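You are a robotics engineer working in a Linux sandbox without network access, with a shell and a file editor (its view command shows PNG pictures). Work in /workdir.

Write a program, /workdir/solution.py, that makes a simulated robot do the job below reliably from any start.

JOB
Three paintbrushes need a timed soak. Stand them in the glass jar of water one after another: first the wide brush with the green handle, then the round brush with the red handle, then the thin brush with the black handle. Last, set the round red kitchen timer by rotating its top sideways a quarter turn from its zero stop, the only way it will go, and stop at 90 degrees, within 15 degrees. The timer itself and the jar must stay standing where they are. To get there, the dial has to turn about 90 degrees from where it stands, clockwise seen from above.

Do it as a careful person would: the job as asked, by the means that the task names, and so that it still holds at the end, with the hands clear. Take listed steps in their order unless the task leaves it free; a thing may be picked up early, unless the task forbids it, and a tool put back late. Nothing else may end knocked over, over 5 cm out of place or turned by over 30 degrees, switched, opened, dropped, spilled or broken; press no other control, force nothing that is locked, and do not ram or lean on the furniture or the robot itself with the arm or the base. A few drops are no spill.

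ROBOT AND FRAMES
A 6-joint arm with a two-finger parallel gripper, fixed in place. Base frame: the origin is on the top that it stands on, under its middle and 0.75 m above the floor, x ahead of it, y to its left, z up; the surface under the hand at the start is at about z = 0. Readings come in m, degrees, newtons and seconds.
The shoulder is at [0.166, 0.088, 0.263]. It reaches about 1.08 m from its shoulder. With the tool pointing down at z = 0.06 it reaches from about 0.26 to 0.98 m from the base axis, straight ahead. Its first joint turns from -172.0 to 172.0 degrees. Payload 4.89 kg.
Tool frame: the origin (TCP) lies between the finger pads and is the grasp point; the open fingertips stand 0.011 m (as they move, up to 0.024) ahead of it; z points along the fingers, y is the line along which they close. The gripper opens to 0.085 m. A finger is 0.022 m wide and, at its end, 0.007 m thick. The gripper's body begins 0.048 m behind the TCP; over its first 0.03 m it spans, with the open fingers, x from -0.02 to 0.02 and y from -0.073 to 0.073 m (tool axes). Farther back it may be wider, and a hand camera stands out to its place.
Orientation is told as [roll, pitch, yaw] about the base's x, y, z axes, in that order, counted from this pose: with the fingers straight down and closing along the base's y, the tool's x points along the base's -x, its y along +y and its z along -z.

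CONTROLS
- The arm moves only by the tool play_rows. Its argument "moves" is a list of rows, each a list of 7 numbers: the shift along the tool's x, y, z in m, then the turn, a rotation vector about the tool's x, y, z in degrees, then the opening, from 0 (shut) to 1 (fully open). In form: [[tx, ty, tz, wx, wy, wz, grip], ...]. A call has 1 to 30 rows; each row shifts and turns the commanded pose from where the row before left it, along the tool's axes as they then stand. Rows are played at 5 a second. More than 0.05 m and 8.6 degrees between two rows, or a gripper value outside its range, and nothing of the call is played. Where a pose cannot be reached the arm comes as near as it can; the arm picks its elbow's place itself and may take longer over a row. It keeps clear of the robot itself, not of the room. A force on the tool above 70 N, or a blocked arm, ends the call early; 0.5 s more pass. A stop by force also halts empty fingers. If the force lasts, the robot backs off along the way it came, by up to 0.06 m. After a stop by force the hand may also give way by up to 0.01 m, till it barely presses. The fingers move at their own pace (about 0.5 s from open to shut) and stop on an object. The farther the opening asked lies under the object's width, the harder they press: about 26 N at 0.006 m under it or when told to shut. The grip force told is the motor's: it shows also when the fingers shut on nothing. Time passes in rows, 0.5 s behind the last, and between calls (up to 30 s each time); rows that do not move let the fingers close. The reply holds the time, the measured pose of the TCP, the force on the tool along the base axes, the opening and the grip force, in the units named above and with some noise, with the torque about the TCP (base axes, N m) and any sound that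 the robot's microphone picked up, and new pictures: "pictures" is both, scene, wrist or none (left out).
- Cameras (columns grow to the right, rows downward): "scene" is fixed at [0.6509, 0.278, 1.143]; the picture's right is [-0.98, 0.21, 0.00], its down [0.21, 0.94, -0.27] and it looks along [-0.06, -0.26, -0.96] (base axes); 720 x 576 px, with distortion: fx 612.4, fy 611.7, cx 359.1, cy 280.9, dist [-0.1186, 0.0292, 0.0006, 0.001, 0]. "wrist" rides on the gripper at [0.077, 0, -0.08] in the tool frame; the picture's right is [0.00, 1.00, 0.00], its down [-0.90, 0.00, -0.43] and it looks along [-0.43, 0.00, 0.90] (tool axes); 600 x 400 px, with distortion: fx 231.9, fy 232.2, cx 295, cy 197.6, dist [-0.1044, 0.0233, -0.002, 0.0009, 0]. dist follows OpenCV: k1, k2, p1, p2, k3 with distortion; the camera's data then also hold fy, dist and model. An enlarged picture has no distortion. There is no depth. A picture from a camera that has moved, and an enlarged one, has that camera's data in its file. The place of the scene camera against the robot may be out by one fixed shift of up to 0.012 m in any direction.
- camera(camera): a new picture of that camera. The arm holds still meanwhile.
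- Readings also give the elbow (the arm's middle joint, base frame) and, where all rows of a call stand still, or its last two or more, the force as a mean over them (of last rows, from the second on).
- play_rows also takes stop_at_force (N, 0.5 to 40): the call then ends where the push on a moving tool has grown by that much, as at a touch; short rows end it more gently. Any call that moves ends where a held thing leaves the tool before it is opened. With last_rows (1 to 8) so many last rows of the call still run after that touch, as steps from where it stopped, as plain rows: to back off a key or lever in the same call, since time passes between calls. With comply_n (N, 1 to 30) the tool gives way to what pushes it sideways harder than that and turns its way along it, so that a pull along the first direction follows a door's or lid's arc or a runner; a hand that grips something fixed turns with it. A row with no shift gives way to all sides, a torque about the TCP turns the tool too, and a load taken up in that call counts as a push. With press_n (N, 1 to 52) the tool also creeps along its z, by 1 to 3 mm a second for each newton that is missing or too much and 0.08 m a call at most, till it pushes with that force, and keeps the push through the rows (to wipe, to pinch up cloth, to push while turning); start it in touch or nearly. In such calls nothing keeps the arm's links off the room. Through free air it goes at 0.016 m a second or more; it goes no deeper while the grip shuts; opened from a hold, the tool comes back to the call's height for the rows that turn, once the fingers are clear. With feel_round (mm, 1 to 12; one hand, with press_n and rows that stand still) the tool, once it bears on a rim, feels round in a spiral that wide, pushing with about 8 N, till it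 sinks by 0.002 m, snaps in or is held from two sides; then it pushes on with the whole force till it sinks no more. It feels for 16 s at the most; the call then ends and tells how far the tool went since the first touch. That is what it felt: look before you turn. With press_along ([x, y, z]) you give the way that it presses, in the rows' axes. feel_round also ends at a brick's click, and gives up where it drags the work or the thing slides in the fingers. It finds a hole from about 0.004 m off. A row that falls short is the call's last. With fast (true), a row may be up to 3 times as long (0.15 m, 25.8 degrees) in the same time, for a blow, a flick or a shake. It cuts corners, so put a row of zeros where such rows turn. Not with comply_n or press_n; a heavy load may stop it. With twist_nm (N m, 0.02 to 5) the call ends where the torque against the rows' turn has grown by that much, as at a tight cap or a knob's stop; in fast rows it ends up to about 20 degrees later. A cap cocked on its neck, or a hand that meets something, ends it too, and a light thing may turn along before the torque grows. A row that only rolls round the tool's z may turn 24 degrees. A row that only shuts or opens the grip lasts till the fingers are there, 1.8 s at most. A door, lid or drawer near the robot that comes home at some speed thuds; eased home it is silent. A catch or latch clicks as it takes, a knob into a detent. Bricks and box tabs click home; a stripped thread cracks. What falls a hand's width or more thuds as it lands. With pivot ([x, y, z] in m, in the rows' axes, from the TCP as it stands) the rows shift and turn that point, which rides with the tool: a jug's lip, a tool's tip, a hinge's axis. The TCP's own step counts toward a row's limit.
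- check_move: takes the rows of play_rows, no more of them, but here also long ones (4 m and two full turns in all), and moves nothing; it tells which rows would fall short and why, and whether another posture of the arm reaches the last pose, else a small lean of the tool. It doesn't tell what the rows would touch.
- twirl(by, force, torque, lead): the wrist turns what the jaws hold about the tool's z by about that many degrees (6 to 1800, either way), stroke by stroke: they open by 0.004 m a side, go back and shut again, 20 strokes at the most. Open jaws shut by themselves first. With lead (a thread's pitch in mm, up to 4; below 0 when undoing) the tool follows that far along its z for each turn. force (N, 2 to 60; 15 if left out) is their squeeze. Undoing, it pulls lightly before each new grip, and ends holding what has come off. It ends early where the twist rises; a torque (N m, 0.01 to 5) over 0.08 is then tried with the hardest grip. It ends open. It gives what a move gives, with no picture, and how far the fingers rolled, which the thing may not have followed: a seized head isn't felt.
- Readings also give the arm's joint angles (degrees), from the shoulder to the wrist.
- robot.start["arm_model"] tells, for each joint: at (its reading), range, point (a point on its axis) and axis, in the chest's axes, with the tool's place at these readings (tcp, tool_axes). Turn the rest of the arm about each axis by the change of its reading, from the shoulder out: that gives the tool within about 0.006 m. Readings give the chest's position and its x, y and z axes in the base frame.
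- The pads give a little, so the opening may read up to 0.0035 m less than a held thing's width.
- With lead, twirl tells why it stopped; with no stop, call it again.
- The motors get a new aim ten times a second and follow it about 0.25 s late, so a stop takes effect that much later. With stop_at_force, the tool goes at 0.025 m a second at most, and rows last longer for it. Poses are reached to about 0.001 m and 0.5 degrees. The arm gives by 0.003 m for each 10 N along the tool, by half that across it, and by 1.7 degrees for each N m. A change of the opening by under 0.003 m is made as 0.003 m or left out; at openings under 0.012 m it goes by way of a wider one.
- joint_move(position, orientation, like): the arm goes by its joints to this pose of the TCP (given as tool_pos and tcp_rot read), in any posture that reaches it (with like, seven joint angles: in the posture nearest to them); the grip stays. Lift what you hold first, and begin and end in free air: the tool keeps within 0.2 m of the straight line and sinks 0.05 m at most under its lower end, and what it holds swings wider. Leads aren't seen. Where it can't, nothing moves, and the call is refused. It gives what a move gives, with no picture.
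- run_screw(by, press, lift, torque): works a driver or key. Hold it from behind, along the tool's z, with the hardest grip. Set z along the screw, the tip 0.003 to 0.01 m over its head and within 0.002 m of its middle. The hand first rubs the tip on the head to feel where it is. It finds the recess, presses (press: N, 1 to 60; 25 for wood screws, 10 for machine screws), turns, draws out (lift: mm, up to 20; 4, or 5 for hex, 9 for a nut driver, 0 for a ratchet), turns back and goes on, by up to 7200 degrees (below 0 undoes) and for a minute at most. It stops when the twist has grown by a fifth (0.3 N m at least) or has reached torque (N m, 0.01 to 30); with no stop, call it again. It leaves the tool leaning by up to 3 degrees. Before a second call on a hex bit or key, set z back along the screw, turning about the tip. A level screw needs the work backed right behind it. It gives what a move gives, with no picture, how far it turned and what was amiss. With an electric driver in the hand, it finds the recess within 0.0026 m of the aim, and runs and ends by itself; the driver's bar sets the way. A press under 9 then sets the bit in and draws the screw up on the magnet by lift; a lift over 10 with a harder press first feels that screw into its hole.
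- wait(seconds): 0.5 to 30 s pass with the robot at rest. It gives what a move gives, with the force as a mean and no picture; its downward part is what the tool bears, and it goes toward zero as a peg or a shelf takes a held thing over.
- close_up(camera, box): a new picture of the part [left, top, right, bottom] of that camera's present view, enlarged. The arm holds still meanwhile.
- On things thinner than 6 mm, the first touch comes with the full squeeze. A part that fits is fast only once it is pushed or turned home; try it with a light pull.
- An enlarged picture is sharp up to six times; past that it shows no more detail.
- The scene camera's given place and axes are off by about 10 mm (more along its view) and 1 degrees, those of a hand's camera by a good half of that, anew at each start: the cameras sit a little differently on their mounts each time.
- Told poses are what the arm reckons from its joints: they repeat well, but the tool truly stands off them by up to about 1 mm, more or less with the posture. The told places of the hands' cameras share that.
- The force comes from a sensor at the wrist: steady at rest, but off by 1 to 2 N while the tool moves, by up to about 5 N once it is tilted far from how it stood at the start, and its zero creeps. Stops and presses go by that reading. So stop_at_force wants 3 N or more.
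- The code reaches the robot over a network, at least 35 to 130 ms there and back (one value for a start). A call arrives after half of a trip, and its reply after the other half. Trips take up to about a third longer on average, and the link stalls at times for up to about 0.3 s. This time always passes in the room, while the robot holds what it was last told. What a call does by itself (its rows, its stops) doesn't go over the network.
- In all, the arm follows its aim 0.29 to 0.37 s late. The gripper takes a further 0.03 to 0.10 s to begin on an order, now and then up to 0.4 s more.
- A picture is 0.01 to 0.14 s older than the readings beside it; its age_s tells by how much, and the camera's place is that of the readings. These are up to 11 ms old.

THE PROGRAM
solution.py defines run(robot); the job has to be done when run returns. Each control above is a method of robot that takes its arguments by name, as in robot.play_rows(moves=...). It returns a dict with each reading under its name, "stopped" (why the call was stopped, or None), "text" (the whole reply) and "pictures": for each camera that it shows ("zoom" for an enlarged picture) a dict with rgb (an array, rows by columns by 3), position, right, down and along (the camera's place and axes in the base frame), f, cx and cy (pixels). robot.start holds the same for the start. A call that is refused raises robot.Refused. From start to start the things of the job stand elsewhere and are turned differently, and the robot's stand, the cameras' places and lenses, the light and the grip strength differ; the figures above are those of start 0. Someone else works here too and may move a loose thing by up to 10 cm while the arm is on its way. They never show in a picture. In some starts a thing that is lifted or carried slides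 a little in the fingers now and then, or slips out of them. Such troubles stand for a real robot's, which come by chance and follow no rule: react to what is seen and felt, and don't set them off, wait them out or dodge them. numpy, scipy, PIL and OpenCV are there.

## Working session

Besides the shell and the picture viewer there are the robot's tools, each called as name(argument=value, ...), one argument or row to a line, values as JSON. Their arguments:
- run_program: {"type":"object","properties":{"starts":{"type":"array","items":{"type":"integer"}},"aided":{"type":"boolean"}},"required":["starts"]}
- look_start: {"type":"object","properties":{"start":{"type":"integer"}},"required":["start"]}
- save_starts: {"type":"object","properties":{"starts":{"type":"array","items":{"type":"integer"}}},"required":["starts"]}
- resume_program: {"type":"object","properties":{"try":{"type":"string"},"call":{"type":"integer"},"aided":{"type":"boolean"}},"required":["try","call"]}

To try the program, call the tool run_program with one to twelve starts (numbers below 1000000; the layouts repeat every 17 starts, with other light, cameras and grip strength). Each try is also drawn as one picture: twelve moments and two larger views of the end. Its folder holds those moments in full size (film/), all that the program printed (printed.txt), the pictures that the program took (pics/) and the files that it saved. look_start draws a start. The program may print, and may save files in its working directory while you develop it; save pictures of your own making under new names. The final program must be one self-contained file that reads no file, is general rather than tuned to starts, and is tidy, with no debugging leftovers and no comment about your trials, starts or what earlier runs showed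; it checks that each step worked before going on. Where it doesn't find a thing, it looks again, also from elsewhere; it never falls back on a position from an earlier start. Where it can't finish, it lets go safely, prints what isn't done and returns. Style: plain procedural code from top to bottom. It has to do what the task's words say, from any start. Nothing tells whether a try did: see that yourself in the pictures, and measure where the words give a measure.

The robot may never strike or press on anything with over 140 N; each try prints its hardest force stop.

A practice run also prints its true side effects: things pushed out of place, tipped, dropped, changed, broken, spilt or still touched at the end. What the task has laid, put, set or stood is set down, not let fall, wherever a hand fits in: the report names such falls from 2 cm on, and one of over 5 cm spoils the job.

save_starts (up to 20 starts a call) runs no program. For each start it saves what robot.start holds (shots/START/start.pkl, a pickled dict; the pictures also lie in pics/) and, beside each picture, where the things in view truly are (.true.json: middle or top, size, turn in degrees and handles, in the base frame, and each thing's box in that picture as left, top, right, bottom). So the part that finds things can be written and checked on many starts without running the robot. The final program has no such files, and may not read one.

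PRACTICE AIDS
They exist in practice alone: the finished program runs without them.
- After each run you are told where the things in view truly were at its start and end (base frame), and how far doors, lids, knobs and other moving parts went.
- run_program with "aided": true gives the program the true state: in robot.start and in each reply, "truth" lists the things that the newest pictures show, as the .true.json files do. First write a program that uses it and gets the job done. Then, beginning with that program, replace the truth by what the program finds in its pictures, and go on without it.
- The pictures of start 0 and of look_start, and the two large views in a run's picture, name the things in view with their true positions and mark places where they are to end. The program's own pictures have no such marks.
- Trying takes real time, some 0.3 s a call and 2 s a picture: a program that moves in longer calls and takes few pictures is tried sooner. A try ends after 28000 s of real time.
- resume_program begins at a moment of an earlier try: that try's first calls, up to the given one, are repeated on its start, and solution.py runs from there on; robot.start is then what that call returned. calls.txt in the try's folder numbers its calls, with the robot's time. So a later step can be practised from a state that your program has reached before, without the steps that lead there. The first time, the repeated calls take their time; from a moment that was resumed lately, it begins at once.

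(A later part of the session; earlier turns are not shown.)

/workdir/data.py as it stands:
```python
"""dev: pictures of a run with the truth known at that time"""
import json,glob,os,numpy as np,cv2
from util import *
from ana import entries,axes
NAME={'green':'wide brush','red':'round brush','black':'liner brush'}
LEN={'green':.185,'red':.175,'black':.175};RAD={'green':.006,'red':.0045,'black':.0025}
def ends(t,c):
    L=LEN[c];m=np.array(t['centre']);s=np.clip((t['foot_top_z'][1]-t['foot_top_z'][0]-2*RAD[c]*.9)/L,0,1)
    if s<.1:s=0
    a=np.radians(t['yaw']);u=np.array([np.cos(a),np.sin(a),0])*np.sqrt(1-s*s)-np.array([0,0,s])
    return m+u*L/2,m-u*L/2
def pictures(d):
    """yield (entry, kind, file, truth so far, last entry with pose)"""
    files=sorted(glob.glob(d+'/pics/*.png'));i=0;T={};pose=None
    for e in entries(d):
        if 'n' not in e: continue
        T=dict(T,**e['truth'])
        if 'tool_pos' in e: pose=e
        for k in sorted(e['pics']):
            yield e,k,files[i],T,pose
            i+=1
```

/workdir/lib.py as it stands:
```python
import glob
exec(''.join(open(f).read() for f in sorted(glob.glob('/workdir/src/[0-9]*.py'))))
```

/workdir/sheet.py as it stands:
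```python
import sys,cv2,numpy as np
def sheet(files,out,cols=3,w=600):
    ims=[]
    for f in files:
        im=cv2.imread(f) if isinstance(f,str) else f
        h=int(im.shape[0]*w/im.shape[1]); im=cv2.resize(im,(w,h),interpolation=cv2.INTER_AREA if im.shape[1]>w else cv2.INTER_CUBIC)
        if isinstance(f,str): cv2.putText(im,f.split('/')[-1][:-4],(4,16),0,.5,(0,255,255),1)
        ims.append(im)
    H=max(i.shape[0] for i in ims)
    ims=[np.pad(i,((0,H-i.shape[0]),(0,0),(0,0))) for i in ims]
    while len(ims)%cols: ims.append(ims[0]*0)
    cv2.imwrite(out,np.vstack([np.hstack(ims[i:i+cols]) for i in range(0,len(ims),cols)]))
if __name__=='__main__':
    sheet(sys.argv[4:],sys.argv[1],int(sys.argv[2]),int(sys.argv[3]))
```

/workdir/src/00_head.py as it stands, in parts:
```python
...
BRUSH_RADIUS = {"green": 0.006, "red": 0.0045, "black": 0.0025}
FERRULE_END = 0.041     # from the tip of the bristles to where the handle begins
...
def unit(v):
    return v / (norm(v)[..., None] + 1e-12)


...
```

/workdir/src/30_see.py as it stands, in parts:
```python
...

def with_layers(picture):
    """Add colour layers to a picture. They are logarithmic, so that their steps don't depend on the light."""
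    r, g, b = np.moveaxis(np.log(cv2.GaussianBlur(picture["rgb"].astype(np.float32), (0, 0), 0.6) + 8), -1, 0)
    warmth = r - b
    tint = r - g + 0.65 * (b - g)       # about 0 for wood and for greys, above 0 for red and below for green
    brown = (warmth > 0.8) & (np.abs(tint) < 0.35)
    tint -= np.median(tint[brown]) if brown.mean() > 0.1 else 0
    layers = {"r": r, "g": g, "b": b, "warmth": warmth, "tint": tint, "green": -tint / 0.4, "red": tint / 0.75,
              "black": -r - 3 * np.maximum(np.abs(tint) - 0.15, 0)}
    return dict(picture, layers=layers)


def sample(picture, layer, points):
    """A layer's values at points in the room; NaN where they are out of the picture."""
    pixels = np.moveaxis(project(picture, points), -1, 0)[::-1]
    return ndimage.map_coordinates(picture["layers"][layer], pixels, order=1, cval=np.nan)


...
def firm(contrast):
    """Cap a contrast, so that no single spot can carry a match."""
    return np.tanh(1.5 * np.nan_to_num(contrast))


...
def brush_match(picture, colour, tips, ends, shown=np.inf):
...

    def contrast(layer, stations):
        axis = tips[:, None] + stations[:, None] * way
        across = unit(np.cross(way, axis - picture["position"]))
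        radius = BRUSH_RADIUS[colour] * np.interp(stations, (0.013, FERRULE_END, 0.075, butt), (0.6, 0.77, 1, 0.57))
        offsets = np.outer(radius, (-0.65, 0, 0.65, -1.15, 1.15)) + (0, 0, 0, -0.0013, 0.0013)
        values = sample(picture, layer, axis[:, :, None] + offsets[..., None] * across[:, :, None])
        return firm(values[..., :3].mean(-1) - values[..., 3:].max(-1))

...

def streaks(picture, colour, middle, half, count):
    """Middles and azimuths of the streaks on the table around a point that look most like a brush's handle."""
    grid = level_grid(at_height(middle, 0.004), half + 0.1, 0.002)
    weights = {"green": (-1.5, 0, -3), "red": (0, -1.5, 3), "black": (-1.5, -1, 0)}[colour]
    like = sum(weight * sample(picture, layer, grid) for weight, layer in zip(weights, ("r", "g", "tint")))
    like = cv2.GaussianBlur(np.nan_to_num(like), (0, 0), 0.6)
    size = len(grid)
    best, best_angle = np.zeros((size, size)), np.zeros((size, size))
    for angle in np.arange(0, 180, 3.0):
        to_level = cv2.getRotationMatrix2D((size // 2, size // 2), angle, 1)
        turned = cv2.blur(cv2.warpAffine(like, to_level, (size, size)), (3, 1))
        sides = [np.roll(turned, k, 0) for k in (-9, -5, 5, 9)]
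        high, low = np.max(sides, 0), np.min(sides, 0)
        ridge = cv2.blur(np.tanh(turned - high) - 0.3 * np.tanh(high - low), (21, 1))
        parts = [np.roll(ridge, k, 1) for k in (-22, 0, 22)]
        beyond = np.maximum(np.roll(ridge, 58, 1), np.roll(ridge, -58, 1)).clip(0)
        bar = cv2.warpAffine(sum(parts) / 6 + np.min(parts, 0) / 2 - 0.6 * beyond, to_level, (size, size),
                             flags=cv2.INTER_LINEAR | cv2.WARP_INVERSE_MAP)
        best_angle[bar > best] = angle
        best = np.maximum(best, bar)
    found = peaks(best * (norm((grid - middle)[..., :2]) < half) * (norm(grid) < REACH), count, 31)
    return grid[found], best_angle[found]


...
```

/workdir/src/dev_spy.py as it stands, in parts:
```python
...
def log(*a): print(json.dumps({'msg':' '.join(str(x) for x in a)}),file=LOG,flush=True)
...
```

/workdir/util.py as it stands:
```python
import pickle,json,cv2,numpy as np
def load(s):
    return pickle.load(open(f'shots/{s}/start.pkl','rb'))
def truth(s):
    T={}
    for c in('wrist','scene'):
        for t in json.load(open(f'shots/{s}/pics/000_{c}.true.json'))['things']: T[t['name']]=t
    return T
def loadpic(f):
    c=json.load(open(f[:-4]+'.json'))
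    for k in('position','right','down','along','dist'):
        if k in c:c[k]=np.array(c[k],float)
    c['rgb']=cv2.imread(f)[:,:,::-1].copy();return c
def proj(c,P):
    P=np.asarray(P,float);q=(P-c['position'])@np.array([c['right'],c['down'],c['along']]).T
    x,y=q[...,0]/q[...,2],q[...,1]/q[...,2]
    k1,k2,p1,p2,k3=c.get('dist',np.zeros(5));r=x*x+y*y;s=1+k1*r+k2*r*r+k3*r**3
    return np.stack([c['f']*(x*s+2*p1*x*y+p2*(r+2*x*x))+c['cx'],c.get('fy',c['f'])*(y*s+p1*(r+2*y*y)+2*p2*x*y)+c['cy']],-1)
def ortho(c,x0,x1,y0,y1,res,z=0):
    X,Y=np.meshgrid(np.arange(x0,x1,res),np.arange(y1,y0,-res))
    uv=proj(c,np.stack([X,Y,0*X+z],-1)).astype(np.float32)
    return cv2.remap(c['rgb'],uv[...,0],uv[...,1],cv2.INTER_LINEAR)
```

View /workdir/tmp/a.png

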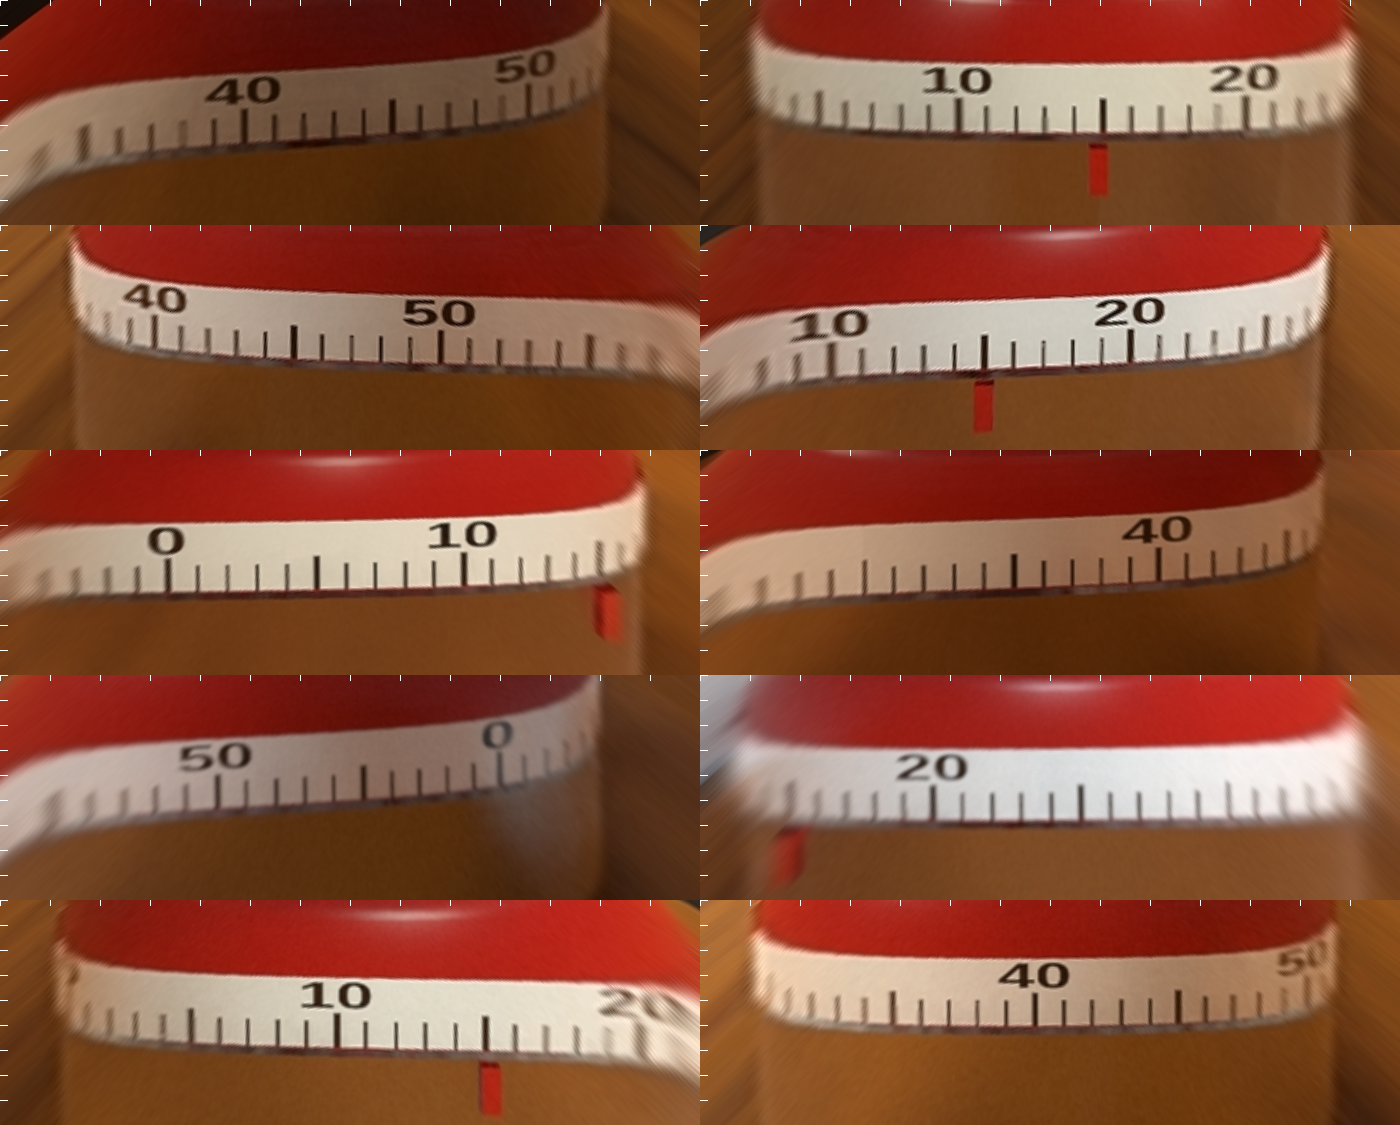

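```bash
cd /workdir && python3 - <<'EOF'
s=open('src/30_see.py').read()
a=s.index('def with_layers');b=s.index('def sample(')
s=s[:a]+'''def with_layers(picture):
    """Add colour layers to a picture. They are logarithmic and counted from the wood's colour, to suit any light."""
    r, g, b = np.moveaxis(np.log(cv2.GaussianBlur(picture["rgb"].astype(np.float32), (0, 0), 0.6) + 8), -1, 0)
    warmth = r - b
    tint = r - g + 0.65 * (b - g)       # about 0 for wood and for greys, above 0 for red and below for green
    wood = (warmth > 0.8) & (np.abs(tint) < 0.35)
    wood |= wood.mean() < 0.05
    tint -= np.median(tint[wood])
    black = np.minimum(np.median(r[wood]) - r, 0.3 + 1.5 * (np.median(warmth[wood]) - warmth))
    layers = {"r": r, "g": g, "b": b, "warmth": warmth, "tint": tint, "green": -tint / 0.4, "red": tint / 0.75,
              "black": np.maximum(black - 3 * np.maximum(np.abs(tint) - 0.15, 0), -0.3)}
    return dict(picture, layers=layers)


'''+s[b:]
a=s.index('    def contrast(layer');b=s.index('def streaks')
s=s[:a]+'''    def shades(layer, stations):
        """The layer on the brush, and how far it stands out from both sides."""
        axis = tips[:, None] + stations[:, None] * way
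        across = unit(np.cross(way, axis - picture["position"]))
        radius = BRUSH_RADIUS[colour] * np.interp(stations, (0.013, FERRULE_END, 0.075, butt), (0.6, 0.77, 1, 0.57))
        offsets = np.outer(radius, (-0.65, 0, 0.65, -1.15, 1.15)) + (0, 0, 0, -0.0013, 0.0013)
        values = sample(picture, layer, axis[:, :, None] + offsets[..., None] * across[:, :, None])
        return values[..., :3].mean(-1), firm(values[..., :3].mean(-1) - values[..., 3:].max(-1))

    past = np.array([0.001, 0.003, 0.007])
    handle = shades(colour, np.linspace(FERRULE_END + 0.001, min(butt - 0.001, shown), 24))[1]
    handle = 0.8 * handle.mean(-1) + 0.2 * handle[:, [0, 1, -2, -1]].mean(-1)
    joint = firm(shades(colour, FERRULE_END + past)[0] - shades(colour, FERRULE_END - past)[0]).mean(-1)
    ferrule = shades("b", FERRULE_END - np.linspace(0.002, 0.024, 5))[1].mean(-1)
    beyond = np.abs(shades(colour, butt + past)[1]).mean(-1) if shown > butt else 0
    return handle * (0.5 + 0.3 * joint + 0.3 * ferrule) - 0.2 * beyond


'''+s[b:]
open('src/30_see.py','w').write(s)
EOF
python3 tmp/t_held.py; python3 tmp/t_fine.py | grep -v 'jar err'; python3 tmp/t_stand.py | grep '\[\[('
```

```text
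start10 (g,0.72,[2,2],[2,4],3) (r,0.66,[1,-1],[3,3],2) (b,0.95,[1,-1],[0,0],1) (b,0.75,[1,-1],[0,0],0) (b,0.46,[1,0],[0,0],0)
start15 (g,0.72,[2,0],[2,3],2) (r,0.64,[1,-1],[1,1],0) (b,0.95,[1,-1],[0,0],1) (b,0.6,[1,-2],[1,1],0) (b,0.81,[2,-1],[1,1],0)
start3 (g,0.69,[2,0],[3,2],1) (r,0.75,[1,0],[2,2],1) (b,0.91,[1,-1],[0,1],1) (b,0.8,[1,-1],[0,0],0) (b,0.52,[1,-1],[1,1],0)
start4 (g,0.66,[1,0],[1,2],2) (r,0.63,[2,-1],[1,0],0) (b,0.89,[1,-1],[-1,1],2) (b,0.59,[1,-1],[0,0],1) (b,0.76,[2,-1],[1,0],0)
start5 (g,0.73,[0,0],[1,4],4) (r,0.73,[1,-1],[1,1],1) (b,0.9,[1,-1],[0,0],0) (b,0.81,[1,-1],[0,0],0) (b,0.45,[1,-1],[-9,10],19)
start7 (g,0.68,[-1,5],[0,7],7) (r,0.7,[0,-1],[1,1],1) (b,0.93,[0,-1],[-1,2],4) (b,0.65,[-1,-1],[-1,2],3) (b,0.55,[0,-1],[0,1],1)
start10 green[0.86*, 0.01, 0.18] red[0.00, 0.86*, 0.05] black[0.01, 0.07*, 0.79*] jar 0.69 timer 0.98
   [(green,[-2.3,-0.7],1.0,0.79),(green,[-0.5,0.9],1.5,0.72),(red,[-0.9,0.4],1.0,0.69),(black,[-0.7,-0.7],0.1,0.67),(timer,[1.8,0.6],0.86),(timer,[1.7,0.3],0.87)]
start15 green[0.85*, 0.01, 0.16] red[0.02*, 0.71*, 0.10] black[-0.00, 0.08*, 0.79*] jar 0.34 timer 0.97
   [(green,[0.0,0.3],-0.5,0.85),(red,[-1.1,-0.2],0.4,0.63),(black,[-2.8,0.6],-0.4,0.71),(black,[-0.5,0.3],-0.1,0.65),(timer,[2.7,-0.5],0.89)]
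start3 green[0.82*, 0.03, 0.30] red[0.29, 0.86*, 0.08*] black[0.02, 0.03, 0.68*] jar 0.46 timer 0.98
   [(green,[-0.2,0.5],0.4,0.82),(green,[-0.3,0.7],-0.5,0.81),(red,[-1.3,0.2],0.4,0.7),(red,[-1.5,0.5],0.5,0.69),(black,[-0.6,-0.0],0.6,0.65),(black,[-0.6,-0.3],-0.0,0.66),(timer,[1.9,0.7],0.97)]
start4 green[0.82*, 0.04, 0.17] red[0.02*, 0.79*, 0.15*] black[0.01*, 0.08*, 0.68*] jar 0.50 timer 0.96
   [(green,[-0.7,-0.6],0.2,0.74),(green,[0.2,0.9],0.2,0.75),(red,[-2.9,0.4],0.0,0.74),(red,[-0.7,0.2],1.1,0.68),(black,[-0.1,0.2],1.3,0.44),(timer,[1.2,-0.2],0.85)]
start5 green[0.87*, 0.04, 0.30] red[0.00, 0.83*, 0.09] black[0.03, 0.04, 0.66*] jar 0.58 timer 0.98
   [(green,[0.7,-0.4],0.1,0.76),(red,[-2.9,1.2],-0.7,0.73),(red,[-1.0,-0.2],-0.3,0.72),(black,[-0.3,-0.3],-0.3,0.53),(timer,[5.0,-10.9],0.46),(timer,[0.3,10.4],0.45)]
start7 green[0.75*, 0.02*, 0.32] red[0.02*, 0.78*, 0.06] black[-0.00*, 0.09*, 0.73*] jar 0.50 timer 0.96
   [(green,[-2.3,0.1],-0.5,0.65),(green,[-0.5,-0.3],0.0,0.79),(red,[-0.9,0.8],0.7,0.67),(black,[-1.2,0.9],-0.1,0.6),(timer,[2.8,0.8],0.94)]
   [[(0.63,[3,2]),0.08,0.08],[(0.66,[4,2]),(0.56,[3,2]),0.26],[(0.65,[3,4]),(0.57,[3,2]),(0.38,[2,3])]]
   [[(0.33,[3,3]),0.06,0.09],[(0.36,[2,2]),(0.5,[3,3]),0.16],[(0.34,[3,2]),(0.44,[3,2]),(0.41,[2,2])]]
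   [[(0.67,[6,15]),0.06,0.05],[(0.7,[4,8]),(0.59,[3,3]),0.27],[(0.67,[4,9]),(0.59,[3,3]),(0.36,[2,3])]]
   [[(0.39,[5,3]),0.05,0.22],[(0.38,[3,4]),(0.43,[1,4]),0.21],[(0.53,[6,2]),(0.42,[1,2]),(0.44,[7,8])]]
   [[(0.6,[3,2]),0.06,0.08],[(0.61,[2,1]),(0.51,[3,6]),0.26],[(0.61,[4,2]),(0.52,[8,20]),(0.35,[6,27])]]
   [[(0.62,[2,2]),0.08,0.08],[(0.58,[2,3]),(0.46,[3,12]),0.3],[(0.61,[2,3]),(0.46,[7,30]),(0.37,[3,2])]]
```

```bash
cd /workdir && python3 - <<'EOF'
import data,glob
from sheet import sheet
F=[[f for e,k,f,T,pose in data.pictures(d) if 'look_at_held' in e['stack']][-1] for d in ('runs/010_start5','runs/010_start10','runs/010_start3')]
sheet(F,'tmp/a.png',3,600)
EOF
```

```text
(no output)
```

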